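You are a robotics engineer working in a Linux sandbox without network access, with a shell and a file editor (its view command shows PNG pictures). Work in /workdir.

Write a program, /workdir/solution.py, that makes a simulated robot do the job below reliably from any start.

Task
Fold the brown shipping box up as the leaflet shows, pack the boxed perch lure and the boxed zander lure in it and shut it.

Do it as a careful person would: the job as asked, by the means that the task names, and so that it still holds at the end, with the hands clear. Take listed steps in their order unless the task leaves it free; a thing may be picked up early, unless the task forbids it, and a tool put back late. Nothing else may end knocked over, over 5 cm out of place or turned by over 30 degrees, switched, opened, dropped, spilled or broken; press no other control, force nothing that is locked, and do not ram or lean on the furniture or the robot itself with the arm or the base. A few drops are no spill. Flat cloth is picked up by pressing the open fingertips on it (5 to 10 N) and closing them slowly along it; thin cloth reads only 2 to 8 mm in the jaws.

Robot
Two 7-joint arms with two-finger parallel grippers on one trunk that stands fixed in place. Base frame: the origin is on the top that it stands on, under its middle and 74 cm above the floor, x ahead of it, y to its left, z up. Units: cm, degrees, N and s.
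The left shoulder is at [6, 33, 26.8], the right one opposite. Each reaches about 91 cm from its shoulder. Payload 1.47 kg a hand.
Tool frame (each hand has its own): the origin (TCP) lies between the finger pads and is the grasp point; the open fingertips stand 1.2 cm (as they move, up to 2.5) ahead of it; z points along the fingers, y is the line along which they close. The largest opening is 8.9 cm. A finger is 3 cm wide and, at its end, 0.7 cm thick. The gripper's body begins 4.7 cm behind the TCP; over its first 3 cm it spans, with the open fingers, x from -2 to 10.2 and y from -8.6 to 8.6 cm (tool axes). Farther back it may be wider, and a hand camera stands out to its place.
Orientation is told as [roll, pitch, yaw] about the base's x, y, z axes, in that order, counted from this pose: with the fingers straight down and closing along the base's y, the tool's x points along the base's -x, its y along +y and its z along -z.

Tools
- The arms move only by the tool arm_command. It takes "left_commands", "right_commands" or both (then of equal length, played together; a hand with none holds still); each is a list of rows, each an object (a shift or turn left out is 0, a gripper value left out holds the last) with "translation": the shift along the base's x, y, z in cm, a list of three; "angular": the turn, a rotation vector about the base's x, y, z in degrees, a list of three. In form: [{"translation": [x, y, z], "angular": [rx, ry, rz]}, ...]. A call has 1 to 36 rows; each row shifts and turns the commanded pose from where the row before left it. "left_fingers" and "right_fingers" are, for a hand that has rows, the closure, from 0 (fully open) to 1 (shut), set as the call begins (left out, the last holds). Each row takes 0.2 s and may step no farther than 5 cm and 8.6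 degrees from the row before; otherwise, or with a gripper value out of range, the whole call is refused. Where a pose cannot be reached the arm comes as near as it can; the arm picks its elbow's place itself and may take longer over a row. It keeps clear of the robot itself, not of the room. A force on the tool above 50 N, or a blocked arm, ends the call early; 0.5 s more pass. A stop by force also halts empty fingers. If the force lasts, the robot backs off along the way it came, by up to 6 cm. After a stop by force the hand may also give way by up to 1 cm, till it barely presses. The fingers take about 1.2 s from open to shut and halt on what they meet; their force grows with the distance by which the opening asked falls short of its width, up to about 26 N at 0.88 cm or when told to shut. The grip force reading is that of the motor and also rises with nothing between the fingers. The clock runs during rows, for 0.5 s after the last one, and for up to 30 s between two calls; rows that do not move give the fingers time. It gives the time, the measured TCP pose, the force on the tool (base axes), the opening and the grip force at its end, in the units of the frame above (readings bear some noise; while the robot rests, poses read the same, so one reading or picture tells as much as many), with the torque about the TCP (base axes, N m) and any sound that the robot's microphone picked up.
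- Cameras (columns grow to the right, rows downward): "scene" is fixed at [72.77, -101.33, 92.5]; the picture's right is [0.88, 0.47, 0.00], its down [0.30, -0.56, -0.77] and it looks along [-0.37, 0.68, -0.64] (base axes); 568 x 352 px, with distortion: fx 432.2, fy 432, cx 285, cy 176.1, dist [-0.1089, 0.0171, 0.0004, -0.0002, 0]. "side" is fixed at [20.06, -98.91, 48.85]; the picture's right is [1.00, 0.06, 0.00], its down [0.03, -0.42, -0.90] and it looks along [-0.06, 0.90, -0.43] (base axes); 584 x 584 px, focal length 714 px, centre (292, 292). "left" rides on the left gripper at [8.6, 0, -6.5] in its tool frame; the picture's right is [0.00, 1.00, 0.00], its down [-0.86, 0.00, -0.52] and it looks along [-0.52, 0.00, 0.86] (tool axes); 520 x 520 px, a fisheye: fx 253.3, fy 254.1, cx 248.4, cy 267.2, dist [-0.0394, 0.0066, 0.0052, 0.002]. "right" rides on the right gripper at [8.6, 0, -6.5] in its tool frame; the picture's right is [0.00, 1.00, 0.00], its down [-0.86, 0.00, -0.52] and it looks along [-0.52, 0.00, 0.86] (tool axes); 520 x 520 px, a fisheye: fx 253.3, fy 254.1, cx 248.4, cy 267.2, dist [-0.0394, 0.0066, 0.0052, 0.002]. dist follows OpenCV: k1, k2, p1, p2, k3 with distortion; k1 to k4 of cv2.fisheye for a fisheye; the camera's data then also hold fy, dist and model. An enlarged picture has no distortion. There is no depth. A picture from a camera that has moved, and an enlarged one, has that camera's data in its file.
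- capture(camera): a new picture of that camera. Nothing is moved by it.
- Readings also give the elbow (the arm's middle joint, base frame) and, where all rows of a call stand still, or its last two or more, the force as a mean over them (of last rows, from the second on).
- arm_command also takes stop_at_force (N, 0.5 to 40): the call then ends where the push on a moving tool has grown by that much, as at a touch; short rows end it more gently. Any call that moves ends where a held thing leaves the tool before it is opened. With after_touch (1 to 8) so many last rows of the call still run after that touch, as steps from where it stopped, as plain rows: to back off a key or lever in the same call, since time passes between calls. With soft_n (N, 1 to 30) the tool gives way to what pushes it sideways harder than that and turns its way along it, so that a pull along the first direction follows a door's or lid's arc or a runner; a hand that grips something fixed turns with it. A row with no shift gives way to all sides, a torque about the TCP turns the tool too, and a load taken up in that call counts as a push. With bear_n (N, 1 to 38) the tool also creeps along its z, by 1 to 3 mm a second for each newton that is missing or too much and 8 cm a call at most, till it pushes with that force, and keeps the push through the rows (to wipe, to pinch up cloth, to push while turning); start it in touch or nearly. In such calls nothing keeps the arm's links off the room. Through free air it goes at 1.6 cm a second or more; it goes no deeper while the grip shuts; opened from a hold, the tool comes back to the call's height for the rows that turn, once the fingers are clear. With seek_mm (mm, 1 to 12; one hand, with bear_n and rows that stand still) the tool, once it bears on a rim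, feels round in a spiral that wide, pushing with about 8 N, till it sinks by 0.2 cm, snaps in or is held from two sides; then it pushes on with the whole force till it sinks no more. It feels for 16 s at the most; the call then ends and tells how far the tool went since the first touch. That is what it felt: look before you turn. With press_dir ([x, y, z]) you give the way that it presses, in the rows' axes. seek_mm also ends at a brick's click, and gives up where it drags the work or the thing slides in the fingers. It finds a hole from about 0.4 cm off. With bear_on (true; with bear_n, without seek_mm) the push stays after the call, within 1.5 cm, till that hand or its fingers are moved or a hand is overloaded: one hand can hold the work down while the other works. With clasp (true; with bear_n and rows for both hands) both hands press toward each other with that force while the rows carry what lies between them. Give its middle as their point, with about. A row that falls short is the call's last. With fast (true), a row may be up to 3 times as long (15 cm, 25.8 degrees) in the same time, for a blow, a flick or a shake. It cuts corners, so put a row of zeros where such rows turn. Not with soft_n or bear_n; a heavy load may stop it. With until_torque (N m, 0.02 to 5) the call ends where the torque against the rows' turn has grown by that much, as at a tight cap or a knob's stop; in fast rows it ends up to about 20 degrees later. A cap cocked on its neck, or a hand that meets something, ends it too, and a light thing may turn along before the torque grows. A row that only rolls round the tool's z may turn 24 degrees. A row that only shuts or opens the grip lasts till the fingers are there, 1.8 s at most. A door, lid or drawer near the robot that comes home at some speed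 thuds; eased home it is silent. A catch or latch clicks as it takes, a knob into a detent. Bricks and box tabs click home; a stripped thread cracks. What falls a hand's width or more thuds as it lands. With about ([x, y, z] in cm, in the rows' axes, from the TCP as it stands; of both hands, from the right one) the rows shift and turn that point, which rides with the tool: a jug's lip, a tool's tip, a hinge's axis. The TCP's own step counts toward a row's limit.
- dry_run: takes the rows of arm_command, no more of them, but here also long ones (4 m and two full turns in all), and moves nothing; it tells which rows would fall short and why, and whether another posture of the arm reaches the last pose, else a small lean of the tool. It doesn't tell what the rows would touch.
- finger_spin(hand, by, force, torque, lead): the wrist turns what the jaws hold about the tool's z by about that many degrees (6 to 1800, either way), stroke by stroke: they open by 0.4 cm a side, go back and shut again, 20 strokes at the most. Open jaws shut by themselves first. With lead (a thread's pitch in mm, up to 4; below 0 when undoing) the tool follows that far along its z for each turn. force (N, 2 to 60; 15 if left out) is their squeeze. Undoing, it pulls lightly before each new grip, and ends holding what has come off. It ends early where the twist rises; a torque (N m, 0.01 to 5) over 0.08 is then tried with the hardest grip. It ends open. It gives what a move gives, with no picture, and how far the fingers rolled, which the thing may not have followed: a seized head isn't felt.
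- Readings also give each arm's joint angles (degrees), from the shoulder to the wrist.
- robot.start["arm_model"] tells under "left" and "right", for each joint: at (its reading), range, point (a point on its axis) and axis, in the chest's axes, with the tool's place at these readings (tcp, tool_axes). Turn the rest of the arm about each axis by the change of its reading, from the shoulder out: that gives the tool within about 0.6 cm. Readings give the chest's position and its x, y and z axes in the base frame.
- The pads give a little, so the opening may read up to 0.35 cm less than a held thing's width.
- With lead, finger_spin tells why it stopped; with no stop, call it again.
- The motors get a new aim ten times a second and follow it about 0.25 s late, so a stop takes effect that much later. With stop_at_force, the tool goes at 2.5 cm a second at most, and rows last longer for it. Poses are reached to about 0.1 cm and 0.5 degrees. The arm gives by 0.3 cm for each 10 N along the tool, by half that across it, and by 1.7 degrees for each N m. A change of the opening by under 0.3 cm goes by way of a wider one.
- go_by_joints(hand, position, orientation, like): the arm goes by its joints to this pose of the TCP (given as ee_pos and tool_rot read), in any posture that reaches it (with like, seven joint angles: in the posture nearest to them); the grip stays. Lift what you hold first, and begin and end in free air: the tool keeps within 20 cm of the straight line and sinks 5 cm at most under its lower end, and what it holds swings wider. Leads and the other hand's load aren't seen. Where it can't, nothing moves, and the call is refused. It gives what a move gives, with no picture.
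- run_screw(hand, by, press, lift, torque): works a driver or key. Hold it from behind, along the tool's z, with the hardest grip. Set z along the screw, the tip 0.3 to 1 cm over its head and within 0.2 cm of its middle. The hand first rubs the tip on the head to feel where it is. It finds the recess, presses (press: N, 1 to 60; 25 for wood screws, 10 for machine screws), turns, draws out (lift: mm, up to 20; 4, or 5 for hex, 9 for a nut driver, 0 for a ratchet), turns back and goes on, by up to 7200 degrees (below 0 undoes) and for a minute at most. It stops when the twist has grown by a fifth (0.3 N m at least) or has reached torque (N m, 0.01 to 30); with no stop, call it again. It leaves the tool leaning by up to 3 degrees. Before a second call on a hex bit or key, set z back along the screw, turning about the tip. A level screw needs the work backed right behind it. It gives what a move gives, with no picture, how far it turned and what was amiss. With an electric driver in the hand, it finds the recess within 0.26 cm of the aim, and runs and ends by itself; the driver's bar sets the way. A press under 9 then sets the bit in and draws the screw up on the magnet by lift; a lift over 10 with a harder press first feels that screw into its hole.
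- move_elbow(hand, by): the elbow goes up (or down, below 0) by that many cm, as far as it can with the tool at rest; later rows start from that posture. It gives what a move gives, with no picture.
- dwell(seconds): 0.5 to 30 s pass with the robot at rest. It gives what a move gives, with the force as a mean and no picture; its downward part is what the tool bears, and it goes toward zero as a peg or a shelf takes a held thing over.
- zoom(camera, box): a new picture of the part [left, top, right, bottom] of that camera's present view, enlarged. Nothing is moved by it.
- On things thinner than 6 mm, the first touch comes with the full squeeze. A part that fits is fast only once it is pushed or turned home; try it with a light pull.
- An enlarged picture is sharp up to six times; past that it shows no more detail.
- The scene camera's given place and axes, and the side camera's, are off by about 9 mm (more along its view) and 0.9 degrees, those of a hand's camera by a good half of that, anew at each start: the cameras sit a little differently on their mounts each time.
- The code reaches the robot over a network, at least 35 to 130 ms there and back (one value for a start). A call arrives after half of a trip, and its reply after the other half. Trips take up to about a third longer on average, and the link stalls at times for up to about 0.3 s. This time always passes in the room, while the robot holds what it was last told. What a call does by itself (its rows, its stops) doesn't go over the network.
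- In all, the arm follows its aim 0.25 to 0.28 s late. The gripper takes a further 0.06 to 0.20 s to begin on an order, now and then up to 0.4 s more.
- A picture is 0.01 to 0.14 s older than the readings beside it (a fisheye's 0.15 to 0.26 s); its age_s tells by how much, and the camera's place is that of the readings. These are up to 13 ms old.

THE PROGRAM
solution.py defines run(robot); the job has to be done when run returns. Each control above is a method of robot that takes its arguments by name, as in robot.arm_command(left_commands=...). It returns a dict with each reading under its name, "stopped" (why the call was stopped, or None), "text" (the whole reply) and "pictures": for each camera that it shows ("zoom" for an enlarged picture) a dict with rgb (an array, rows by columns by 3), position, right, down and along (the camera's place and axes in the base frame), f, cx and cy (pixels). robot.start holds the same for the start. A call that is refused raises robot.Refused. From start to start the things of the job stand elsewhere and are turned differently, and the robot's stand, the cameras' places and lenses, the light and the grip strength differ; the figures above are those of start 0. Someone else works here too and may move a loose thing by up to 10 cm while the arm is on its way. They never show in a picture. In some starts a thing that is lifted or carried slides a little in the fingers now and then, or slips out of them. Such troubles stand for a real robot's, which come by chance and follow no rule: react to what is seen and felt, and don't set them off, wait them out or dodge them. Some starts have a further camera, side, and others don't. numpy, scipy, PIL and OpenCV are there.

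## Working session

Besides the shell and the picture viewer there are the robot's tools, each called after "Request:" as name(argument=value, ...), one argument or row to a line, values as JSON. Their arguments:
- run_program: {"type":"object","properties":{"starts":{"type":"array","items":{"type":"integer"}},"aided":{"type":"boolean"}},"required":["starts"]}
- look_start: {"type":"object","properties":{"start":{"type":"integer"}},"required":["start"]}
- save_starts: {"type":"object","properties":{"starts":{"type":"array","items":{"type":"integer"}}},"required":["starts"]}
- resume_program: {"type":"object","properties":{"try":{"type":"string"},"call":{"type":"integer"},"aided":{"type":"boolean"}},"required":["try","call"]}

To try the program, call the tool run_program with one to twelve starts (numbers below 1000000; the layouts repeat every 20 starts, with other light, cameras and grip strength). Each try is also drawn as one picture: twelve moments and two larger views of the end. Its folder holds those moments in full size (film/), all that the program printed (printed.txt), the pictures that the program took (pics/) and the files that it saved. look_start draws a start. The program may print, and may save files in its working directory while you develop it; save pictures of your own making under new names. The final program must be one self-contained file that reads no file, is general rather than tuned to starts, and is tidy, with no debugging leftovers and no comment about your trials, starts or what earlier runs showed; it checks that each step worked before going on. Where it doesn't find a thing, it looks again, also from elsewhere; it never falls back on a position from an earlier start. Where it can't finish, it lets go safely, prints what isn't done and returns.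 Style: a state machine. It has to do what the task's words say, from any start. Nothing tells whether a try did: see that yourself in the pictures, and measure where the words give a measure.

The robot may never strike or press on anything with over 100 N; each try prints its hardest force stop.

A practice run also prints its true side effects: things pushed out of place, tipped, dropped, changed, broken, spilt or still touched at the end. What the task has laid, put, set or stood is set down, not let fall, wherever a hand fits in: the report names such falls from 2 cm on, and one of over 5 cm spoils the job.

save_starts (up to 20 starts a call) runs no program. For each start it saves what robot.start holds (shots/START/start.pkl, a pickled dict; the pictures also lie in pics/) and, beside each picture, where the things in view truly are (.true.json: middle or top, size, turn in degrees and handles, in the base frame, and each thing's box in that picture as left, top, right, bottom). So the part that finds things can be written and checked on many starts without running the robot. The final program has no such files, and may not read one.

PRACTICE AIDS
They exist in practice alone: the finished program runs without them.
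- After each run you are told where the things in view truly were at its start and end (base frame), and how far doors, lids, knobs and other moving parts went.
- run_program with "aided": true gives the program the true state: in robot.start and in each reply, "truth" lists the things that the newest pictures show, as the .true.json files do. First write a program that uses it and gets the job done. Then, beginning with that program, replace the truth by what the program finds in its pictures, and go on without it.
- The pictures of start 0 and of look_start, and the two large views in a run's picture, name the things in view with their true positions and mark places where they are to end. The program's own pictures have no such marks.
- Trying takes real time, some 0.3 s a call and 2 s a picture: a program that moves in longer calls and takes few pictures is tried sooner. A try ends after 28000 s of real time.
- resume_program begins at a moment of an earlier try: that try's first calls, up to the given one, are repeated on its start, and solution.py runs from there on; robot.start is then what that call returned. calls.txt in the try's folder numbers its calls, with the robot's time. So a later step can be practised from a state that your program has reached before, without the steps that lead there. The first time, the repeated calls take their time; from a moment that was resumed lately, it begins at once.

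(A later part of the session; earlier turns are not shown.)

Request:
run_program(
  starts=[15,0,9,17],
  aided=true,
)

```text
start 15: the program ran to its end; ended at 1127 s after 503 calls; force stops 0; side effects: none; picture: runs/054_start15/film.png
truly, at the start (base frame, cm): brown shipping box middle [33.1, 11.2, 0.2], turned 95.0 degrees; boxed perch lure middle [35.6, 51.5, 1.9], turned 107.0 degrees; brown shipping box inside top [33.0, 11.2, 0.3], turned 95.0 degrees; boxed zander lure middle [27.4, 48.9, 1.9], turned 107.0 degrees; brown shipping box left front ear middle [43.4, -0.4, 0.2], turned to -0.0 degrees (shut 90.0, open 0.0); order board middle [28.2, 49.1, 0.6], turned 107.0 degrees; brown shipping box wall top middle [46.2, 12.3, 0.2], turned to -0.0 degrees (shut 90.0, open 0.0); brown shipping box front wall middle [42.8, 12.0, 0.2], turned to -0.0 degrees (shut 90.0, open 0.0); brown shipping box inner wall middle [49.5, 12.6, 0.2], turned to -0.0 degrees (shut 90.0, open 0.0); brown shipping box left side middle [34.2, -1.2, 0.2], turned to -0.0 degrees (shut 90.0, open 0.0); brown shipping box right front ear middle [41.3, 24.4, 0.2], turned to -0.0 degrees (shut 90.0, open 0.0); boxed roach lure middle [19.2, 46.3, 1.9], turned 107.0 degrees; brown shipping box right side middle [32.1, 23.6, 0.2], turned to -0.0 degrees (shut 90.0, open 0.0); brown shipping box left back ear middle [25.0, -2.0, 0.2], turned to 0.0 degrees (shut 90.0, open 0.0); brown shipping box back wall middle [23.4, 10.3, 0.2], turned to -0.0 degrees (shut 90.0, open 0.0); brown shipping box right back ear middle [22.8, 22.8, 0.2], turned to 0.0 degrees (shut 90.0, open 0.0)
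truly, at the end (base frame, cm): brown shipping box middle [39.7, -2.7, 0.2], turned 15.0 degrees; boxed perch lure middle [39.8, -4.5, 1.3], turned 15.0 degrees; brown shipping box inside top [39.7, -2.5, 0.3], turned 15.0 degrees; boxed zander lure middle [38.7, 0.4, 1.3], turned 14.0 degrees; brown shipping box wall top middle [41.3, -8.8, 6.3], turned to 82.6 degrees (shut 90.0, open 0.0); brown shipping box lid middle [39.5, -2.0, 6.4], turned to 90.9 degrees (shut 90.0, open 0.0); brown shipping box lid flap middle [41.1, -8.0, 3.9], turned to 88.9 degrees (shut 90.0, open 0.0); brown shipping box inner wall middle [41.3, -8.5, 3.3], turned to 96.7 degrees (shut 90.0, open 0.0); brown shipping box front wall middle [41.4, -9.2, 3.2], turned to 89.6 degrees (shut 90.0, open 0.0); brown shipping box right front ear middle [47.6, -7.2, 3.2], turned to 89.6 degrees (shut 90.0, open 0.0); brown shipping box back wall middle [38.0, 3.9, 3.2], turned to 87.9 degrees (shut 90.0, open 0.0); brown shipping box left front ear middle [35.1, -10.5, 3.2], turned to 89.6 degrees (shut 90.0, open 0.0); brown shipping box right back ear middle [44.4, 5.1, 3.2], turned to 89.5 degrees (shut 90.0, open 0.0); brown shipping box left back ear middle [31.8, 1.8, 3.2], turned to 89.5 degrees (shut 90.0, open 0.0); brown shipping box right lid wing middle [48.2, -0.1, 4.2], turned to 90.8 degrees (shut 90.0, open 0.0); brown shipping box left lid wing middle [31.0, -4.6, 4.2], turned to 90.8 degrees (shut 90.0, open 0.0)
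truly, parts that move: brown shipping box left front ear turns from 90 (shut) to 0 (open) degrees: -0 at the start, -50.1 to 152.2 on the way, 89.6 at the end; brown shipping box wall top turns from 90 (shut) to 0 (open) degrees: -0 at the start, -0 to 98.1 on the way, 82.6 at the end; brown shipping box front wall turns from 90 (shut) to 0 (open) degrees: -0 at the start, -0.1 to 90.4 on the way, 89.6 at the end; brown shipping box inner wall turns from 90 (shut) to 0 (open) degrees: -0 at the start, -0 to 110 on the way, 96.7 at the end; brown shipping box left side turns from 90 (shut) to 0 (open) degrees: -0 at the start, -0 to 152.7 on the way, 89.2 at the end; brown shipping box right front ear turns from 90 (shut) to 0 (open) degrees: -0 at the start, -43.6 to 147.2 on the way, 89.6 at the end; brown shipping box right side turns from 90 (shut) to 0 (open) degrees: -0 at the start, -0 to 150.9 on the way, 89.2 at the end; brown shipping box left back ear turns from 90 (shut) to 0 (open) degrees: 0 at the start, -50.1 to 147.6 on the way, 89.5 at the end
 rbe=88 rfe=85 rs=87
Done: fold the right back ear in.
167 PLAY fold_front fold the front wall [1] right .. at [ 42.2   2.8 325.2] score 5.8 cpu 126
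    measure fw 87/90 iw 102/109 | [ 42.3   2.7 -36. ] fw=90 iw=109 lbe=85 lfe=90 ls=89 rbe=87 rfe=90 rs=89 wt=70
Not done yet: fold the front wall.
208 PLAY fold_front fold the front wall [1] right .. at [ 42.3   2.7 324. ] score 6.6 cpu 133
    measure fw 88/90 iw 102/96 | [ 42.5   2.5 -37. ] fw=90 iw=96 lbe=85 lfe=90 ls=89 rbe=87 rfe=90 rs=89 wt=83
Done: fold the front wall.
243 PLAY slide_box   left .. at [ 42.8   2.6 323.3] score 5.9 cpu 214
259 PLAY crease crease the right wing [0] right .. at [ 26.6 -11.7 295. ] score 7.8 cpu 218
    measure rw 58/92 | [ 27. -12. -65.] fw=90 iw=96 lbe=85 lfe=90 ls=89 rbe=87 rfe=90 rs=89 rw=92 wt=83
Done: crease the right wing.
287 PLAY crease crease the left wing [4] left .. at [ 27.1 -12.  295.5] score 7.7 cpu 224
    measure lw 94/92 | [ 27.1 -12.1 -65. ] fw=90 iw=96 lbe=85 lfe=90 ls=89 lw=92 rbe=87 rfe=90 rs=89 rw=92 wt=83
Done: crease the left wing.
312 PLAY crease crease the flap [0] left .. at [ 27.2 -12.3 295. ] score 7.8 cpu 229
    measure flap -7/80 | [ 27.2 -12.  -65. ] flap=80 fw=90 iw=96 lbe=85 lfe=90 ls=89 lw=92 rbe=87 rfe=90 rs=89 rw=92 wt=83
Done: crease the flap.
338 PLAY slide_box   left .. at [ 27.  -12.1 294.9] score 5.5 cpu 285
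354 PLAY raise_back raise the back wall [0] left .. at [ 39.4  -2.4 374.7] score 6.5 cpu 288
    measure bw 37/41 | [39.7 -2.5 14. ] bw=41 flap=80 fw=90 iw=97 lbe=85 lfe=90 ls=89 lw=91 lid=-4 rbe=88 rfe=90 rs=89 rw=91 wt=83
Done: raise the back wall.
384 PLAY pick_case pack the perch lure [] left .. at [ 35.5  51.5 107.6] score 8.5 cpu 293
394 PLAY put_case pack the perch lure [0] left .. at [ 39.7  -2.4 374.6] score 8.5 cpu 294
416 PLAY pick_case pack the zander lure [] left .. at [ 27.4  48.9 107.6] score 6.4 cpu 298
Setback: the zander has moved.
432 PLAY pick_case pack the zander lure [] left .. at [ 27.4  48.9 107.7] score 6.3 cpu 300
Setback: the zander has moved.
448 PLAY pick_case pack the zander lure [] left .. at [ 27.4  48.9 107.7] score 6.7 cpu 302
458 PLAY put_case pack the zander lure [0] left .. at [ 39.8  -2.4 374.6] score 8.6 cpu 303
474 PLAY shut_lid shut the lid [1] left .. at [ 39.7  -2.5 374.3] score 7.9 cpu 305
    measure lid 93/91 bw 87/88 | [39.7 -2.7 15. ] bw=88 flap=89 fw=90 iw=97 lbe=90 lfe=90 ls=89 lw=91 lid=91 rbe=90 rfe=90 rs=89 rw=91 wt=83
Done: shut the lid.
The box is folded, packed and shut.

start 0: the program ran to its end; ended at 733 s after 324 calls; force stops 2, the hardest at 50 N; side effects: none; picture: runs/054_start0/film.png
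truly, at the start (base frame, cm): brown shipping box middle [17.8, -16.6, 0.2], turned 180.0 degrees; boxed perch lure middle [24.7, 21.2, 1.9], turned 1.0 degrees; brown shipping box inside top [17.8, -16.7, 0.3], turned 180.0 degrees; boxed zander lure middle [24.5, 29.8, 1.9], turned 1.0 degrees; brown shipping box left front ear middle [30.3, -7.3, 0.2], turned to -0.0 degrees (shut 90.0, open 0.0); brown shipping box left side middle [30.2, -16.6, 0.2], turned to -0.0 degrees (shut 90.0, open 0.0); brown shipping box left back ear middle [30.2, -25.9, 0.2], turned to 0.0 degrees (shut 90.0, open 0.0); brown shipping box front wall middle [17.8, -6.8, 0.2], turned to -0.0 degrees (shut 90.0, open 0.0); brown shipping box wall top middle [17.8, -3.5, 0.2], turned to 0.0 degrees (shut 90.0, open 0.0); brown shipping box inner wall middle [17.8, -0.1, 0.2], turned to 0.0 degrees (shut 90.0, open 0.0); brown shipping box back wall middle [17.8, -26.3, 0.2], turned to -0.0 degrees (shut 90.0, open 0.0); boxed roach lure middle [24.4, 38.4, 1.9], turned 1.0 degrees; brown shipping box left lid wing middle [28.9, -35.8, 0.2], turned to 0.0 degrees (shut 90.0, open 0.0); order board middle [24.6, 29.0, 0.6], turned 1.0 degrees; brown shipping box right front ear middle [5.4, -7.3, 0.2], turned to -0.0 degrees (shut 90.0, open 0.0); brown shipping box lid middle [17.7, -35.5, 0.2], turned to -0.0 degrees (shut 90.0, open 0.0)
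truly, at the end (base frame, cm): brown shipping box middle [33.1, -11.8, 0.2], turned -170.0 degrees; boxed perch lure middle [24.7, 21.2, 1.9], turned 1.0 degrees; brown shipping box inside top [33.1, -11.9, 0.3], turned -170.0 degrees; boxed zander lure middle [24.5, 29.8, 1.9], turned 1.0 degrees; brown shipping box wall top middle [32.0, -5.5, 6.4], turned to 70.0 degrees (shut 90.0, open 0.0); brown shipping box inner wall middle [32.1, -6.0, 3.5], turned to 105.6 degrees (shut 90.0, open 0.0); brown shipping box front wall middle [31.9, -5.2, 3.2], turned to 89.6 degrees (shut 90.0, open 0.0); brown shipping box right front ear middle [25.6, -6.6, 3.2], turned to 89.6 degrees (shut 90.0, open 0.0); brown shipping box left back ear middle [40.7, -17.1, 3.3], turned to 85.6 degrees (shut 90.0, open 0.0); brown shipping box right back ear middle [27.8, -19.2, 3.2], turned to 87.6 degrees (shut 90.0, open 0.0); brown shipping box left front ear middle [38.4, -4.4, 3.3], turned to 89.7 degrees (shut 90.0, open 0.0); brown shipping box back wall middle [34.8, -21.3, 0.2], turned to 0.0 degrees (shut 90.0, open 0.0); brown shipping box right side middle [23.8, -13.4, 3.2], turned to 89.9 degrees (shut 90.0, open 0.0); brown shipping box left side middle [42.4, -10.1, 3.2], turned to 88.2 degrees (shut 90.0, open 0.0); brown shipping box lid middle [36.4, -30.4, 0.2], turned to -0.0 degrees (shut 90.0, open 0.0); brown shipping box left lid wing middle [47.4, -28.8, 0.2], turned to 0.3 degrees (shut 90.0, open 0.0)
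truly, parts that move: brown shipping box left front ear turns from 90 (shut) to 0 (open) degrees: -0 at the start, -27.9 to 154.9 on the way, 89.7 at the end; brown shipping box left side turns from 90 (shut) to 0 (open) degrees: -0 at the start, -0 to 147.1 on the way, 88.2 at the end; brown shipping box left back ear turns from 90 (shut) to 0 (open) degrees: 0 at the start, -27.9 to 149.1 on the way, 85.6 at the end; brown shipping box front wall turns from 90 (shut) to 0 (open) degrees: -0 at the start, -0.1 to 90.4 on the way, 89.6 at the end; brown shipping box wall top turns from 90 (shut) to 0 (open) degrees: 0 at the start, 0 to 98.1 on the way, 70 at the end; brown shipping box inner wall turns from 90 (shut) to 0 (open) degrees: 0 at the start, 0 to 106.9 on the way, 105.6 at the end; brown shipping box back wall turns from 90 (shut) to 0 (open) degrees: -0 at the start, -0.3 to 0.3 on the way, 0 at the end; brown shipping box left lid wing turns from 90 (shut) to 0 (open) degrees: 0 at the start, 0 to 0.3 on the way, 0.3 at the end
173.9] score 8.3 cpu 47
71 PLAY crease raise the right side [0] left .. at [ 32.8  -9.1 470.3] score 7.4 cpu 49
Setback: stopped in row 7 (left hand): the force on the tool passed its limit at 50 N (the readings are from after the stop); the commanded pose is now the measured one.
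    measure rs -1/0 | [ 33.3  -9.  110. ] lbe=-12 lfe=-12 ls=84
Not done yet: raise the right side.
95 PLAY crease raise the right side [0] left .. at [ 33.1  -9.1 470.4] score 8.9 cpu 55
    measure rs 78/89 | [ 33.4  -9.1 111. ] lbe=-12 lfe=-12 ls=84 rbe=-30 rfe=-30 rs=89
Done: raise the right side.
119 PLAY fold_ear fold the right front ear in [0] left .. at [ 33.1  -9.2 470.9] score 8.5 cpu 61
    measure rfe 86/87 | [ 33.6  -9.  111. ] lbe=-12 lfe=-12 ls=84 rbe=-30 rfe=87 rs=89
Done: fold the right front ear in.
141 PLAY fold_ear fold the left front ear in [0] right .. at [ 33.3  -9.1 471.2] score 7.6 cpu 68
    measure lfe 88/89 | [ 33.7  -9.1 111. ] lbe=-12 lfe=89 ls=85 rbe=-30 rfe=87 rs=89
Done: fold the left front ear in.
163 PLAY slide_box   left .. at [ 33.4  -9.1 471.1] score 6.8 cpu 90
180 PLAY fold_ear fold the left back ear in [0] left .. at [ 29.8 -12.2 289.6] score 6.2 cpu 94
Setback: stopped in row 4 (right hand): the force on the tool passed its limit at 50 N (the readings are from after the stop); the commanded pose is now the measured one.
    measure lbe -11/-12 | [ 30.  -12.2 -70. ] lbe=-12 lfe=89 ls=84 rbe=-30 rfe=87 rs=89
Not done yet: fold the left back ear in.
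199 PLAY fold_ear fold the left back ear in [0] left .. at [ 30.1 -12.2 290.1] score 7.7 cpu 101
    measure lbe 87/86 | [ 30.2 -12.1 -70. ] lbe=86 lfe=89 ls=85 rbe=-30 rfe=87 rs=89
Done: fold the left back ear in.
221 PLAY slide_box   left .. at [ 30.2 -12.1 290. ] score 8.0 cpu 115
238 PLAY fold_ear fold the right back ear in [0] right .. at [ 29.9  -8.9 299.4] score 6.1 cpu 118
    measure rbe -3/88 | [ 30.1  -8.9 -61. ] lbe=86 lfe=89 ls=85 rbe=88 rfe=87 rs=90
Done: fold the right back ear in.
261 PLAY slide_box   left .. at [ 30.1  -9.  299.5] score 6.9 cpu 139
277 PLAY fold_front fold the front wall [1] left .. at [ 32.9 -12.1 190.5] score 3.7 cpu 143
    measure fw 88/90 iw 102/106 | [  33.1  -11.8 -170. ] fw=90 iw=106 lbe=86 lfe=90 ls=88 rbe=88 rfe=90 rs=90 wt=70
Not done yet: fold the front wall.
Cannot go on: dev limit.
Not done: fold the front wall; crease the right wing; crease the left wing; crease the flap; raise the back wall; pack the perch lure; pack the zander lure; shut the lid.

start 9: the program ran to its end; ended at 1094 s after 438 calls; force stops 0; side effects: none; picture: runs/054_start9/film.png
truly, at the start (base frame, cm): brown shipping box middle [31.9, -8.4, 0.2], turned 126.0 degrees; boxed perch lure middle [30.4, 17.0, 1.9], turned 18.0 degrees; brown shipping box inside top [31.8, -8.5, 0.3], turned 126.0 degrees; boxed zander lure middle [27.8, 25.2, 1.9], turned 18.0 degrees; order board middle [28.0, 24.5, 0.6], turned 18.0 degrees; brown shipping box left side middle [39.3, -18.5, 0.2], turned to -0.0 degrees (shut 90.0, open 0.0); brown shipping box left front ear middle [46.8, -13.0, 0.2], turned to -0.0 degrees (shut 90.0, open 0.0); brown shipping box right front ear middle [32.1, 7.1, 0.2], turned to -0.0 degrees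 (shut 90.0, open 0.0); brown shipping box inner wall middle [45.2, 1.3, 0.2], turned to -0.0 degrees (shut 90.0, open 0.0); brown shipping box left back ear middle [31.8, -23.9, 0.2], turned to 0.0 degrees (shut 90.0, open 0.0); boxed roach lure middle [25.1, 33.4, 1.9], turned 18.0 degrees; brown shipping box wall top middle [42.5, -0.6, 0.2], turned to -0.0 degrees (shut 90.0, open 0.0); brown shipping box front wall middle [39.8, -2.7, 0.2], turned to -0.0 degrees (shut 90.0, open 0.0); brown shipping box back wall middle [24.1, -14.2, 0.2], turned to -0.0 degrees (shut 90.0, open 0.0); brown shipping box right side middle [24.6, 1.7, 0.2], turned to -0.0 degrees (shut 90.0, open 0.0); brown shipping box left lid wing middle [23.0, -28.8, 0.2], turned to 0.0 degrees (shut 90.0, open 0.0)
truly, at the end (base frame, cm): brown shipping box middle [42.2, -27.5, 0.2], turned 6.0 degrees; boxed perch lure middle [30.4, 17.0, 1.9], turned 18.0 degrees; brown shipping box inside top [42.2, -27.3, 0.3], turned 6.0 degrees; boxed zander lure middle [27.8, 25.2, 1.9], turned 18.0 degrees; brown shipping box inner wall middle [43.2, -36.6, 7.0], turned to 48.8 degrees (shut 90.0, open 0.0); brown shipping box wall top middle [43.4, -38.7, 4.6], turned to 44.9 degrees (shut 90.0, open 0.0); brown shipping box left back ear middle [35.1, -21.8, 3.3], turned to 88.0 degrees (shut 90.0, open 0.0); brown shipping box front wall middle [43.1, -36.4, 2.2], turned to 41.6 degrees (shut 90.0, open 0.0); brown shipping box right front ear middle [49.4, -33.3, 3.3], turned to 86.6 degrees (shut 90.0, open 0.0); brown shipping box right back ear middle [48.1, -20.4, 3.3], turned to 87.3 degrees (shut 90.0, open 0.0); brown shipping box left front ear middle [36.4, -34.7, 3.3], turned to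 85.2 degrees (shut 90.0, open 0.0); brown shipping box back wall middle [41.3, -17.8, 0.2], turned to 0.0 degrees (shut 90.0, open 0.0); brown shipping box left side middle [32.8, -28.5, 3.2], turned to 88.2 degrees (shut 90.0, open 0.0); brown shipping box right side middle [51.7, -26.6, 3.2], turned to 88.1 degrees (shut 90.0, open 0.0); brown shipping box lid middle [40.4, -8.7, 0.2], turned to -0.0 degrees (shut 90.0, open 0.0); brown shipping box left lid wing middle [29.2, -9.5, 0.2], turned to 0.2 degrees (shut 90.0, open 0.0)
truly, parts that move: brown shipping box left side turns from 90 (shut) to 0 (open) degrees: -0 at the start, -0 to 153.7 on the way, 88.2 at the end; brown shipping box left front ear turns from 90 (shut) to 0 (open) degrees: -0 at the start, -53.7 to 149.2 on the way, 85.2 at the end; brown shipping box right front ear turns from 90 (shut) to 0 (open) degrees: -0 at the start, -49.6 to 150.5 on the way, 86.6 at the end; brown shipping box inner wall turns from 90 (shut) to 0 (open) degrees: -0 at the start, -0 to 102.5 on the way, 48.8 at the end; brown shipping box left back ear turns from 90 (shut) to 0 (open) degrees: 0 at the start, -53.6 to 153 on the way, 88 at the end; brown shipping box wall top turns from 90 (shut) to 0 (open) degrees: -0 at the start, -0 to 97.9 on the way, 44.9 at the end; brown shipping box front wall turns from 90 (shut) to 0 (open) degrees: -0 at the start, -0.1 to 90.4 on the way, 41.6 at the end; brown shipping box back wall turns from 90 (shut) to 0 (open) degrees: -0 at the start, -0.4 to 0.3 on the way, 0 at the end
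one: raise the right side.
79 PLAY fold_ear fold the right front ear in [0] left .. at [ 39.2 -12.  476. ] score 8.7 cpu 59
    measure rfe 86/87 | [ 39.6 -12.  116. ] lbe=-26 lfe=-26 ls=88 rbe=-24 rfe=87 rs=88
Done: fold the right front ear in.
101 PLAY fold_ear fold the left front ear in [0] right .. at [ 39.4 -12.1 476.1] score 8.5 cpu 64
    measure lfe 82/86 | [ 39.8 -12.1 116. ] lbe=-26 lfe=86 ls=88 rbe=-24 rfe=87 rs=88
Done: fold the left front ear in.
123 PLAY slide_box   left .. at [ 39.6 -12.1 476.1] score 7.2 cpu 88
139 PLAY fold_ear fold the right back ear in [2] right .. at [ 45.3 -15.  195.7] score 6.4 cpu 92
    measure rbe 89/88 | [  45.2  -15.1 -164. ] lbe=-26 lfe=86 ls=88 rbe=88 rfe=87 rs=88
Done: fold the right back ear in.
163 PLAY fold_ear fold the left back ear in [3] right .. at [ 45.4 -15.1 196. ] score 5.4 cpu 100
    measure lbe -1/89 | [  45.3  -15.2 -164. ] lbe=89 lfe=86 ls=89 rbe=88 rfe=87 rs=88
Done: fold the left back ear in.
186 PLAY fold_front fold the front wall [3] left .. at [ 45.3 -15.3 195.6] score 6.1 cpu 112
    measure fw 44/52 iw 9/60 | [  45.4  -15.  -162. ] fw=52 iw=60 lbe=88 lfe=86 ls=89 rbe=88 rfe=87 rs=88 wt=54
Not done yet: fold the front wall.
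228 PLAY fold_front fold the front wall [2] left .. at [ 45.7 -15.1 197.1] score 5.6 cpu 122
    measure fw 46/41 iw 1/49 | [  45.6  -15.  -162. ] fw=41 iw=49 lbe=88 lfe=86 ls=89 rbe=88 rfe=86 rs=88 wt=45
Not done yet: fold the front wall.
271 PLAY slide_box   left .. at [ 45.6 -14.7 197.9] score 7.9 cpu 153
287 PLAY fold_front fold the front wall [1] left .. at [ 42.2 -15.5 165.2] score 7.0 cpu 158
    measure fw 41/41 iw 4/48 | [ 42.  -15.4 166. ] fw=41 iw=48 lbe=88 lfe=86 ls=88 rbe=88 rfe=86 rs=88 wt=45
Not done yet: fold the front wall.
330 PLAY fold_front fold the front wall [1] left .. at [ 42.  -15.5 165.7] score 8.2 cpu 169
    measure fw 41/41 iw 4/49 | [ 42.3 -15.4 166. ] fw=41 iw=49 lbe=88 lfe=85 ls=88 rbe=87 rfe=86 rs=88 wt=45
Not done yet: fold the front wall.
372 PLAY slide_box   right .. at [ 42.2 -15.5 165.9] score 8.1 cpu 182
389 PLAY fold_front fold the front wall [1] right .. at [ 41.9 -27.2 365.8] score 7.2 cpu 187
    measure fw 42/42 iw 7/49 | [ 42.2 -27.5   6. ] fw=42 iw=49 lbe=88 lfe=85 ls=88 rbe=87 rfe=87 rs=88 wt=45
Not done yet: fold the front wall.
Cannot go on: dev limit.
Not done: fold the front wall; crease the right wing; crease the left wing; crease the flap; raise the back wall; pack the perch lure; pack the zander lure; shut the lid.

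start 17: the program ran to its end; ended at 1170 s after 468 calls; force stops 0; side effects: none; picture: runs/054_start17/film.png
truly, at the start (base frame, cm): brown shipping box middle [18.7, 4.0, 0.2], turned 140.0 degrees; boxed perch lure middle [36.3, 44.1, 1.9], turned 76.0 degrees; brown shipping box inside top [18.6, 3.8, 0.3], turned 140.0 degrees; boxed zander lure middle [27.9, 46.1, 1.9], turned 76.0 degrees; brown shipping box left front ear middle [34.2, 3.0, 0.2], turned to -0.0 degrees (shut 90.0, open 0.0); order board middle [28.7, 45.9, 0.6], turned 76.0 degrees; brown shipping box left side middle [28.3, -4.1, 0.2], turned to -0.0 degrees (shut 90.0, open 0.0); boxed roach lure middle [19.6, 48.1, 1.9], turned 76.0 degrees; brown shipping box inner wall middle [29.3, 16.5, 0.2], turned to 0.0 degrees (shut 90.0, open 0.0); brown shipping box wall top middle [27.2, 14.0, 0.2], turned to 0.0 degrees (shut 90.0, open 0.0); brown shipping box front wall middle [25.0, 11.4, 0.2], turned to -0.0 degrees (shut 90.0, open 0.0); brown shipping box left back ear middle [22.3, -11.1, 0.2], turned to 0.0 degrees (shut 90.0, open 0.0); brown shipping box right front ear middle [15.2, 19.1, 0.2], turned to -0.0 degrees (shut 90.0, open 0.0)
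truly, at the end (base frame, cm): brown shipping box middle [36.3, 0.1, 0.2], turned 180.0 degrees; boxed perch lure middle [36.3, 44.1, 1.9], turned 76.0 degrees; brown shipping box inside top [36.3, -0.1, 0.3], turned 180.0 degrees; boxed zander lure middle [27.9, 46.1, 1.9], turned 76.0 degrees; brown shipping box inner wall middle [36.3, 9.3, 7.0], turned to 48.4 degrees (shut 90.0, open 0.0); brown shipping box wall top middle [36.3, 11.3, 4.5], turned to 44.8 degrees (shut 90.0, open 0.0); brown shipping box left back ear middle [43.0, -6.5, 3.4], turned to 85.2 degrees (shut 90.0, open 0.0); brown shipping box front wall middle [36.3, 9.0, 2.2], turned to 41.0 degrees (shut 90.0, open 0.0); brown shipping box right front ear middle [29.8, 6.6, 3.3], turned to 86.5 degrees (shut 90.0, open 0.0); brown shipping box left front ear middle [43.0, 6.7, 3.4], turned to 83.9 degrees (shut 90.0, open 0.0); brown shipping box left side middle [45.9, 0.0, 3.2], turned to 85.7 degrees (shut 90.0, open 0.0); brown shipping box right back ear middle [29.7, -6.6, 3.3], turned to 83.2 degrees (shut 90.0, open 0.0); brown shipping box back wall middle [36.2, -9.7, 0.2], turned to 0.0 degrees (shut 90.0, open 0.0); brown shipping box right side middle [26.8, 0.1, 3.2], turned to 88.4 degrees (shut 90.0, open 0.0); brown shipping box lid middle [36.2, -18.9, 0.2], turned to -0.0 degrees (shut 90.0, open 0.0); brown shipping box left lid wing middle [47.4, -19.2, 0.2], turned to 0.1 degrees (shut 90.0, open 0.0)
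truly, parts that move: brown shipping box left front ear turns from 90 (shut) to 0 (open) degrees: -0 at the start, -37.4 to 146.7 on the way, 83.9 at the end; brown shipping box left side turns from 90 (shut) to 0 (open) degrees: -0 at the start, -0 to 149.4 on the way, 85.7 at the end; brown shipping box inner wall turns from 90 (shut) to 0 (open) degrees: 0 at the start, 0 to 102.7 on the way, 48.4 at the end; brown shipping box wall top turns from 90 (shut) to 0 (open) degrees: 0 at the start, 0 to 98.1 on the way, 44.8 at the end; brown shipping box front wall turns from 90 (shut) to 0 (open) degrees: -0 at the start, -0.1 to 90.4 on the way, 41 at the end; brown shipping box left back ear turns from 90 (shut) to 0 (open) degrees: 0 at the start, -37.3 to 149.1 on the way, 85.2 at the end; brown shipping box right front ear turns from 90 (shut) to 0 (open) degrees: -0 at the start, -50.5 to 150.9 on the way, 86.5 at the end; brown shipping box right side turns from 90 (shut) to 0 (open) degrees: -0 at the start, -0 to 152.7 on the way, 88.4 at the end
] left .. at [ 39.1   3.  490. ] score 6.6 cpu 88
    measure rfe 85/87 | [ 39.3   3.3 130. ] lbe=-16 lfe=-16 ls=85 rbe=-24 rfe=87 rs=88
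Done: fold the right front ear in.
114 PLAY slide_box   left .. at [ 39.4   2.9 489.1] score 8.1 cpu 132
130 PLAY fold_ear fold the right back ear in [2] right .. at [ 39.   -5.6 210.5] score 6.0 cpu 138
    measure rbe 83/84 | [  38.9   -5.5 -150. ] lbe=-16 lfe=-16 ls=85 rbe=84 rfe=87 rs=88
Done: fold the right back ear in.
154 PLAY fold_ear fold the left back ear in [3] right .. at [ 39.   -5.5 210.8] score 5.1 cpu 148
    measure lbe 87/86 | [  38.9   -5.6 -150. ] lbe=86 lfe=-16 ls=86 rbe=84 rfe=87 rs=88
Done: fold the left back ear in.
177 PLAY slide_box   right .. at [ 38.9  -5.6 210. ] score 7.5 cpu 179
193 PLAY fold_ear fold the left front ear in [0] left .. at [ 36.   -6.  179.9] score 6.4 cpu 184
    measure lfe 86/85 | [ 36.2  -5.9 180. ] lbe=86 lfe=85 ls=86 rbe=84 rfe=86 rs=88
Done: fold the left front ear in.
216 PLAY fold_front fold the front wall [1] left .. at [ 36.3  -5.9 180.1] score 6.4 cpu 198
    measure fw 51/50 iw 25/60 | [ 36.6  -5.6 179. ] fw=50 iw=60 lbe=86 lfe=84 ls=86 rbe=84 rfe=87 rs=88 wt=53
Not done yet: fold the front wall.
257 PLAY fold_front fold the front wall [1] left .. at [ 36.8  -5.8 178.9] score 7.7 cpu 210
    measure fw 41/41 iw 3/48 | [ 36.7  -5.5 179. ] fw=41 iw=48 lbe=86 lfe=84 ls=86 rbe=84 rfe=86 rs=88 wt=45
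Not done yet: fold the front wall.
300 PLAY slide_box   right .. at [ 36.7  -5.7 179.4] score 7.7 cpu 253
316 PLAY fold_front fold the front wall [0] left .. at [ 39.    3.  179.9] score 6.5 cpu 261
    measure fw 45/41 iw -3/48 | [ 39.3   3.4 180. ] fw=41 iw=48 lbe=85 lfe=84 ls=86 rbe=83 rfe=86 rs=88 wt=45
Not done yet: fold the front wall.
359 PLAY fold_front fold the front wall [0] left .. at [ 39.2   3.4 179.7] score 7.0 cpu 268
    measure fw 45/41 iw -4/48 | [  39.5    3.5 -180. ] fw=41 iw=48 lbe=85 lfe=84 ls=86 rbe=83 rfe=86 rs=88 wt=45
Not done yet: fold the front wall.
401 PLAY slide_box   right .. at [ 39.6   3.5 179.9] score 8.3 cpu 277
418 PLAY fold_front fold the front wall [0] left .. at [ 36.1  -0.  179.3] score 5.1 cpu 282
    measure fw 44/41 iw -5/48 | [ 36.3   0.1 180. ] fw=41 iw=48 lbe=85 lfe=84 ls=86 rbe=83 rfe=86 rs=88 wt=45
Not done yet: fold the front wall.
Cannot go on: dev limit.
Not done: fold the front wall; crease the right wing; crease the left wing; crease the flap; raise the back wall; pack the perch lure; pack the zander lure; shut the lid.
```

```bash
cd /workdir; f(){ awk -v a=$2 -v b=$3 '$1>=a && $1<=b' runs/054_start$1/log.txt | cut -c1-170; echo; }; f 15 182 208; f 9 201 228; f 17 231 257; f 0 293 320
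```

```text
182   447 arm  l tip[-0.4  4.4  0.3] F[-9.4 -0.5 33.7] o0.0 r* tip[  1.2 -20.8   0. ] F[-1.4 -3.5  4.3] o0.0  
183   449 arm  l tip[-0.4  4.4  0.3] F[-8.4 -2.2 33.4] o0.0 r* tip[  1.2 -20.8   0. ] F[-2.3 -7.3  6.5] o0.0  
184   456 arm  l tip[-0.3  4.5  0.3] F[-7.2 -1.8 31.8] o0.0 r* tip[  1.2 -16.5   9.3] F[ 0.4 -3.7  2. ] o0.0  
185   458 arm  l tip[-0.3  4.5  0.3] F[-7.3 -0.2 33.2] o0.0 r* tip[  1.2 -15.2  10.3] F[-0.3 -1.5  1.1] o0.0  
186   462 arm  l tip[-0.3  4.5  0.3] F[-6.4 -0.6 31.5] o0.0 r* tip[ 1.2 -8.3 10. ] F[-0.3 -1.7  1.2] o0.0  
187   470 arm  l tip[-0.3  4.5  0.3] F[-7.2 -1.7 34.2] o0.0 r* tip[ 1.3 -0.8  4.5] F[ 0.6 -0.5  4.5] o0.0  
188   472 arm  l tip[-0.3  4.5  0.3] F[-7.2 -1.4 33.8] o0.0 r* tip[ 1.2 -1.5  2.3] F[1.1 2.4 1.5] o0.0  
189   474 arm  l tip[-0.3  4.5  0.3] F[-7.5 -1.5 34.3] o0.0 r* tip[ 1.3 -1.9  1. ] F[0.8 2.2 0.9] o0.0  
190   480 arm  l tip[-0.1  4.   0.3] F[-3.  -6.5 32.4] o0.0 r* tip[ 1.1 -4.4  1.7] F[-0.9 15.  -0.4] o0.0  
191   482 arm  l tip[-0.1  4.   0.3] F[-1.8 -8.8 31. ] o0.0 r* tip[ 1.1 -4.7  1.7] F[-1.1 13.6 -0.2] o0.0  
192   486 arm  l tip[-0.1  4.   0.3] F[-2.  -7.8 31.5] o0.0 r* tip[ 1.1 -3.3  1.6] F[-0.5  0.7 -0.2] o0.0  
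193   488 arm  l tip[-0.1  4.   0.3] F[-2.4 -7.  33.3] o0.0 r* tip[ 1.3 -2.4  7.7] F[-0.5  0.4  0. ] o0.0  
194   490 arm  l tip[-0.1  4.   0.3] F[-1.8 -6.7 32.9] o0.0 r* tip[ 1.2 -6.2  7.4] F[-1.2  0.  -0.6] o0.0  
195   493 arm  l tip[-0.   4.   0.3] F[-2.1 -6.3 33.3] o0.0 r* tip[ 1.2 -6.2  6.6] F[-3.5 -4.4 18. ] o0.0  
196   494 arm  l tip[-0.   4.1  0.3] F[-2.8 -6.9 33.6] o0.0 r* tip[ 1.2 -6.4  7.5] F[0.1 0.2 0.1] o0.0  
197   496 arm  l tip[-0.   4.1  0.3] F[-2.3 -7.  33. ] o0.0 r* tip[ 4.3 -6.3  7.3] F[-0.7  0.6  0.2] o0.0  
198   499 arm  l tip[-0.   4.1  0.3] F[-2.1 -7.1 32.7] o0.0 r* tip[ 4.2 -6.2  6.6] F[-5.  -5.4 18.3] o0.0  
199   500 arm  l tip[-0.   4.1  0.3] F[-1.3 -6.2 33.3] o0.0 r* tip[ 4.1 -6.3  7.6] F[-0.3  0.4 -0.6] o0.0  
200   502 arm  l tip[-0.   4.1  0.3] F[-2.  -7.3 33. ] o0.0 r* tip[-3.9 -6.3  7.3] F[-0.4  0.7 -0.7] o0.0  
201   506 arm  l tip[-0.   4.1  0.3] F[-1.7 -6.9 33. ] o0.0 r* tip[-3.9 -6.2  6.6] F[-3.4 -7.1 19.2] o0.0  
202   507 arm  l tip[-0.   4.1  0.3] F[-2.  -6.4 33.1] o0.0 r* tip[-3.8 -6.3  7.6] F[-1.   0.3 -0.1] o0.0  
203   508 arm  l tip[-0.   4.1  0.3] F[-1.5 -6.5 33.2] o0.0 r* tip[  1.1 -10.2  12.2] F[ 0.2  0.  -0.3] o0.0  
204   510 arm bear_n=5  l* tip[-0.5  4.4  0.4] F[3.3 0.6 4.9] o0.0  
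205   511 arm  l* tip[-0.9  8.1 11.1] F[ 1.   0.2 -0.1] o0.0  
206   512 dwe   
208   512 look25 [ 42.3   2.7 -36. ] fw=90 iw=109 lbe=85 lfe=90 ls=89 rbe=87 rfe=90 rs=89 wt=70
208   512 measure fw 87/90 iw 102/109
208   512 track box moved [0.4 0.1 0.7] error [0.6 0.2 0.5] quality 0.44 258 BIG
208   512 CHEATED
208   512 Not done yet: fold the front wall.
208   512 PLAY fold_front fold the front wall [1] right .. at [ 42.3   2.7 324. ] score 6.6 cpu 133

201   495 arm  l* tip[ -1.2 -20.9   0. ] F[ 0.8 -8.3  6.3] o0.0 r tip[0.5 4.3 0.3] F[ 8.4 -1.1 31.6] o0.0  
202   503 arm  l* tip[ -1.3 -16.6   9.2] F[ 0.3 -3.   1.1] o0.0 r tip[0.4 4.4 0.3] F[ 8.   0.3 32.6] o0.0  
203   505 arm  l* tip[ -1.2 -15.2  10.2] F[-0.9 -1.5  0.2] o0.0 r tip[0.4 4.4 0.3] F[ 9.4  0.4 34. ] o0.0  
204   509 arm  l* tip[-1.2 -8.  10. ] F[ 1.2 -0.6  0. ] o0.0 r tip[0.4 4.4 0.3] F[ 7.6 -0.4 33.2] o0.0  
205   517 arm  l* tip[-1.2 -0.5  4.6] F[ 1.  -0.3  3. ] o0.0 r tip[0.3 4.4 0.3] F[ 6.  -0.  33.2] o0.0  
206   519 arm  l* tip[-1.1 -1.3  2.2] F[-0.7  1.   3.2] o0.0 r tip[0.3 4.4 0.3] F[ 6.2  0.1 32.9] o0.0  
207   520 arm  l* tip[-1.1 -1.7  0.9] F[0.2 1.5 1.8] o0.0 r tip[0.3 4.4 0.3] F[ 7.3  0.  32.5] o0.0  
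208   527 arm  l* tip[-0.9 -3.9  1.9] F[ 1.6 16.4  1.4] o0.0 r tip[0.2 3.8 0.3] F[ 2.9 -8.7 33. ] o0.0  
209   529 arm  l* tip[-0.9 -4.2  2. ] F[ 1.3 17.9 -0.7] o0.0 r tip[0.2 3.8 0.3] F[  2.5 -10.5  34. ] o0.0  
210   534 arm  l* tip[-1.3 -3.1  1.6] F[0.8 2.2 0.2] o0.0 r tip[0.2 3.8 0.3] F[ 3.  -9.2 33.8] o0.0  
211   540 arm  l* tip[-1.  -4.6  1.9] F[-1.4 16.1 -1.1] o0.0 r tip[0.2 3.8 0.3] F[ 2.5 -8.1 34.2] o0.0  
212   545 arm  l* tip[-1.1 -3.   1.5] F[-0.2 -0.1 -0.3] o0.0 r tip[0.2 3.9 0.3] F[ 3.1 -8.3 33.9] o0.0  
213   547 arm  l* tip[-1.  -2.1  7.6] F[0.6 0.3 0.5] o0.0 r tip[0.2 3.9 0.3] F[ 2.6 -9.2 33.6] o0.0  
214   548 arm  l* tip[-1.1 -6.1  7.3] F[ 0.5  0.6 -0.3] o0.0 r tip[0.2 3.9 0.3] F[ 4.  -9.3 34.8] o0.0  
215   552 arm  l* tip[-1.2 -6.   6.6] F[ 3.1 -4.3 13.6] o0.0 r tip[0.1 3.9 0.3] F[ 1.9 -7.8 33.8] o0.0  
216   553 arm  l* tip[-1.2 -6.2  7.5] F[0.1 0.4 0.9] o0.0 r tip[0.1 3.9 0.3] F[ 2.7 -7.7 33.3] o0.0  
217   554 arm  l* tip[ 3.9 -6.1  7.2] F[-0.5  0.1 -0.7] o0.0 r tip[0.1 3.9 0.3] F[ 2.6 -7.9 33.5] o0.0  
218   558 arm  l* tip[ 3.9 -6.   6.6] F[ 3.3 -4.7 15.1] o0.0 r tip[0.1 4.  0.3] F[ 1.3 -7.4 33.3] o0.0  
219   559 arm  l* tip[ 3.9 -6.1  7.4] F[-0.4  0.4 -0.3] o0.0 r tip[0.1 4.  0.3] F[ 1.6 -7.1 32.6] o0.0  
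220   561 arm  l* tip[-4.2 -6.1  7.3] F[0.2 0.4 0. ] o0.0 r tip[0.1 4.  0.3] F[ 2.1 -7.2 32.8] o0.0  
221   565 arm  l* tip[-4.2 -6.   6.6] F[ 4.8 -5.2 14.7] o0.0 r tip[0.1 4.  0.3] F[ 2.  -8.1 33.2] o0.0  
222   566 arm  l* tip[-4.  -6.1  7.5] F[-0.4  0.  -0.7] o0.0 r tip[0.1 4.  0.3] F[ 1.6 -6.7 32.1] o0.0  
223   567 arm  l* tip[-1.2 -9.8 12. ] F[-1.  -0.5  0. ] o0.0 r tip[0.1 4.  0.3] F[ 2.7 -6.4 33.8] o0.0  
224   569 arm bear_n=5  r* tip[0.5 4.2 0.4] F[-2.3 -0.9  6. ] o0.0  
225   570 arm  r* tip[ 1.1  8.3 11.4] F[ 0.5 -0.1 -0.1] o0.0  
226   571 dwe   
228   571 look27 [  45.4  -15.  -162. ] fw=52 iw=60 lbe=88 lfe=86 ls=89 rbe=88 rfe=87 rs=88 wt=54
228   571 measure fw 44/52 iw 9/60
228   571 LOST the box was not found
228   571 track box moved [0. 0. 0.] error [ 0.3 -0.1 -0.9] quality 0.19 216 
228   571 Not done yet: fold the front wall.
228   571 PLAY fold_front fold the front wall [2] left .. at [ 45.7 -15.1 197.1] score 5.6 cpu 122

231   609 arm  l* tip[  0.9 -16.5   9.3] F[-1.1 -3.1  1. ] o0.0 r tip[-1.3  4.6  0.3] F[ 7.3  3.9 33.5] o0.0  
232   610 arm  l* tip[  0.9 -15.1  10.4] F[-1.3 -2.9  1.3] o0.0 r tip[-1.3  4.6  0.3] F[ 6.5  5.1 33.4] o0.0  
233   614 arm  l* tip[ 1.1 -7.9 10. ] F[-0.3 -1.9  1.1] o0.0 r tip[-1.3  4.6  0.3] F[ 7.   3.7 33.2] o0.0  
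234   622 arm  l* tip[ 1.  -0.4  4.4] F[ 0.7 -0.   3. ] o0.0 r tip[-1.3  4.6  0.3] F[ 5.6  2.8 32.9] o0.0  
235   624 arm  l* tip[ 0.9 -1.1  2.3] F[-1.7  1.4  3.2] o0.0 r tip[-1.3  4.5  0.3] F[ 6.   2.7 32.6] o0.0  
236   626 arm  l* tip[ 1.  -1.5  0.8] F[0.7 3.3 1.5] o0.0 r tip[-1.3  4.5  0.3] F[ 6.5  3.3 32.3] o0.0  
237   632 arm  l* tip[ 0.9 -3.7  2.1] F[-2.6 19.6  0.8] o0.0 r tip[-1.6  4.   0.3] F[ 5.  -7.3 33.8] o0.0  
238   634 arm  l* tip[ 0.9 -4.1  2.2] F[-1.  19.2  3.8] o0.0 r tip[-1.6  3.9  0.3] F[ 4.  -9.2 33.6] o0.0  
239   639 arm  l* tip[ 0.9 -3.4  1.5] F[-0.5  1.5  0.7] o0.0 r tip[-1.6  3.9  0.3] F[ 4.6 -8.3 34.1] o0.0  
240   645 arm  l* tip[ 1.  -4.8  2. ] F[ 0.4 18.7  1.2] o0.0 r tip[-1.6  3.8  0.3] F[ 2.6 -9.5 32.3] o0.0  
241   650 arm  l* tip[ 1.  -3.6  1.5] F[ 0.1  0.5 -0.2] o0.0 r tip[-1.6  3.9  0.3] F[ 2.  -9.6 33.7] o0.0  
242   652 arm  l* tip[ 0.9 -2.7  7.8] F[-0.2  0.2  0.1] o0.0 r tip[-1.7  3.9  0.3] F[ 1.7 -8.  33. ] o0.0  
243   653 arm  l* tip[ 1.  -6.5  7.3] F[ 0.3 -0.1  0.8] o0.0 r tip[-1.7  3.9  0.3] F[ 2.2 -8.3 33.5] o0.0  
244   657 arm  l* tip[ 0.9 -6.5  6.5] F[ 5.2 -6.9 18.5] o0.0 r tip[-1.7  3.9  0.3] F[ 2.8 -8.2 31.9] o0.0  
245   658 arm  l* tip[ 1.1 -6.4  7.6] F[-0.7  0.9 -0.3] o0.0 r tip[-1.7  3.9  0.3] F[ 3.  -8.  32.5] o0.0  
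246   659 arm  l* tip[ 4.  -6.5  7.2] F[ 0.6  0.3 -0.4] o0.0 r tip[-1.7  4.   0.3] F[ 2.3 -7.9 32.5] o0.0  
247   662 arm  l* tip[ 4.  -6.3  6.4] F[ 5.2 -0.4 13.8] o0.0 r tip[-1.7  4.   0.3] F[ 2.3 -8.2 31.8] o0.0  
248   663 arm  l* tip[ 4.  -6.5  7.8] F[ 0.1 -0.7 -0.6] o0.0 r tip[-1.7  4.   0.3] F[ 2.4 -6.6 33.6] o0.0  
249   666 arm  l* tip[-4.1 -6.6  7.4] F[-0.4 -0.2 -0.4] o0.0 r tip[-1.7  4.   0.3] F[ 1.9 -7.  33.9] o0.0  
250   669 arm  l* tip[-4.1 -6.2  6.6] F[ 1.6  1.5 10.8] o0.0 r tip[-1.7  4.   0.3] F[ 2.3 -7.  31.7] o0.0  
251   670 arm  l* tip[-3.8 -6.5  7.7] F[ 0.1  0.3 -0.7] o0.0 r tip[-1.7  4.   0.3] F[ 2.2 -6.8 32.5] o0.0  
252   671 arm  l* tip[  1.1 -10.1  12.1] F[-0.1  0.4 -0.4] o0.0 r tip[-1.7  4.   0.3] F[ 1.9 -6.4 33.1] o0.0  
253   673 arm bear_n=5  r* tip[-1.3  4.4  0.4] F[-1.9 -1.6  6. ] o0.0  
254   674 arm  r* tip[-0.8  8.4 11.2] F[ 0.1 -0.1  0.5] o0.0  
255   675 dwe   
257   675 look31 [ 36.6  -5.6 179. ] fw=50 iw=60 lbe=86 lfe=84 ls=86 rbe=84 rfe=87 rs=88 wt=53
257   675 measure fw 51/50 iw 25/60
257   675 track box moved [ 0.2 -0.1 -0.5] error [ 0.2 -0.2 -0.1] quality 0.40 218 
257   675 Not done yet: fold the front wall.
257   675 PLAY fold_front fold the front wall [1] left .. at [ 36.8  -5.8 178.9] score 7.7 cpu 210

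293   657 arm  l* tip[  0.9 -21.   -0. ] F[ 1.2 -8.8 11. ] o0.0 r tip[-1.2  4.3  0.3] F[ 8.9  1.9 33. ] o0.0  
294   665 arm  l* tip[  0.9 -16.7   9.3] F[ 1.  -2.9  0.4] o0.0 r tip[-1.3  4.2  0.3] F[ 7.8  2.5 32.5] o0.0  
295   667 arm  l* tip[  0.9 -15.5  10.3] F[ 0.2 -1.5 -1.2] o0.0 r tip[-1.3  4.2  0.3] F[ 6.3  3.4 32.9] o0.0  
296   671 arm  l* tip[ 1.  -8.4 10.1] F[ 0.9 -2.1  2.1] o0.0 r tip[-1.3  4.2  0.3] F[ 6.9  1.9 32. ] o0.0  
297   679 arm  l* tip[ 0.9 -1.   4.4] F[0.3 0.5 3.1] o0.0 r tip[-1.3  4.2  0.3] F[ 6.2  2.  31.9] o0.0  
298   681 arm  l* tip[ 1.  -1.7  2.3] F[-0.8  2.5  2.4] o0.0 r tip[-1.3  4.2  0.3] F[ 6.3  1.9 31.6] o0.0  
299   682 arm  l* tip[ 1.  -2.1  0.9] F[0.1 1.6 1.1] o0.0 r tip[-1.3  4.2  0.3] F[ 5.2  2.  31.3] o0.0  
300   689 arm  l* tip[ 1.  -4.3  1.8] F[-0.5 16.3  1.6] o0.0 r tip[-1.4  3.8  0.3] F[ 4.6 -9.  32.1] o0.0  
301   691 arm  l* tip[ 1.  -4.7  1.9] F[-0.9 17.5 -0.1] o0.0 r tip[-1.5  3.8  0.3] F[ 4.  -9.6 31.9] o0.0  
302   696 arm  l* tip[ 1.  -3.5  1.5] F[-0.6  0.  -0.5] o0.0 r tip[-1.5  3.8  0.3] F[ 3.2 -8.3 34.9] o0.0  
303   698 arm  l* tip[ 0.9 -2.7  7.6] F[-0.4  0.7  0. ] o0.0 r tip[-1.5  3.8  0.3] F[ 3.4 -8.1 34.6] o0.0  
304   699 arm  l* tip[ 0.9 -6.7  7.2] F[ 1.5 -0.6 -0.1] o0.0 r tip[-1.5  3.8  0.3] F[ 2.8 -8.  33.6] o0.0  
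305   702 arm  l* tip[ 0.9 -6.5  6.6] F[ 5.8 -6.6 21.9] o0.0 r tip[-1.5  3.8  0.3] F[ 4.  -8.2 34.2] o0.0  
306   703 arm  l* tip[ 0.9 -6.6  7.5] F[ 0.5 -0.6  0.2] o0.0 r tip[-1.5  3.8  0.3] F[ 3.7 -8.  34.3] o0.0  
307   704 arm  l* tip[ 4.  -6.6  7.3] F[ 0.  -0.4 -0.4] o0.0 r tip[-1.5  3.8  0.3] F[ 2.9 -8.  34.6] o0.0  
308   708 arm  l* tip[ 3.9 -6.4  6.6] F[ 4.8 -5.5 19. ] o0.0 r tip[-1.5  3.9  0.3] F[ 2.9 -6.3 34.3] o0.0  
309   709 arm  l* tip[ 3.9 -6.6  7.7] F[ 0.6 -0.   0. ] o0.0 r tip[-1.5  3.9  0.3] F[ 2.8 -6.4 35.1] o0.0  
310   711 arm  l* tip[-3.9 -6.5  7.3] F[-0.6  0.1  0.4] o0.0 r tip[-1.5  3.9  0.3] F[ 3.  -7.1 33.8] o0.0  
311   715 arm  l* tip[-4.  -6.5  6.6] F[ 6.1 -7.  19.4] o0.0 r tip[-1.6  3.9  0.3] F[ 2.6 -6.7 33.5] o0.0  
312   716 arm  l* tip[-4.1 -6.7  7.5] F[ 0.3 -0.3 -0.8] o0.0 r tip[-1.6  3.9  0.3] F[ 2.5 -6.3 34.1] o0.0  
313   717 arm  l* tip[  1.  -10.4  12. ] F[-0.2 -0.5  0.3] o0.0 r tip[-1.6  3.9  0.3] F[ 3.1 -5.1 34.5] o0.0  
314   718 arm bear_n=5  r* tip[-1.3  4.1  0.4] F[-2.6 -0.6  4.7] o0.0  
315   720 arm  r* tip[-0.8  8.1 10.9] F[-0.1  0.2  1.2] o0.0  
316   721 dwe   
318   721 look40 [  33.1  -11.8 -170. ] fw=90 iw=106 lbe=86 lfe=90 ls=88 rbe=88 rfe=90 rs=90 wt=70
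318   721 measure fw 88/90 iw 102/106
318   721 track box moved [ 0.2 -0.1 -0.5] error [ 0.3 -0.2 -0.1] quality 0.52 249 BIG
318   721 Not done yet: fold the front wall.
318   721 Cannot go on: dev limit.
319   729 dwe   
320   731 arm  l* tip[  0.8 -10.5  14.6] F[-0.3  0.7  0.8] o0.0  
```

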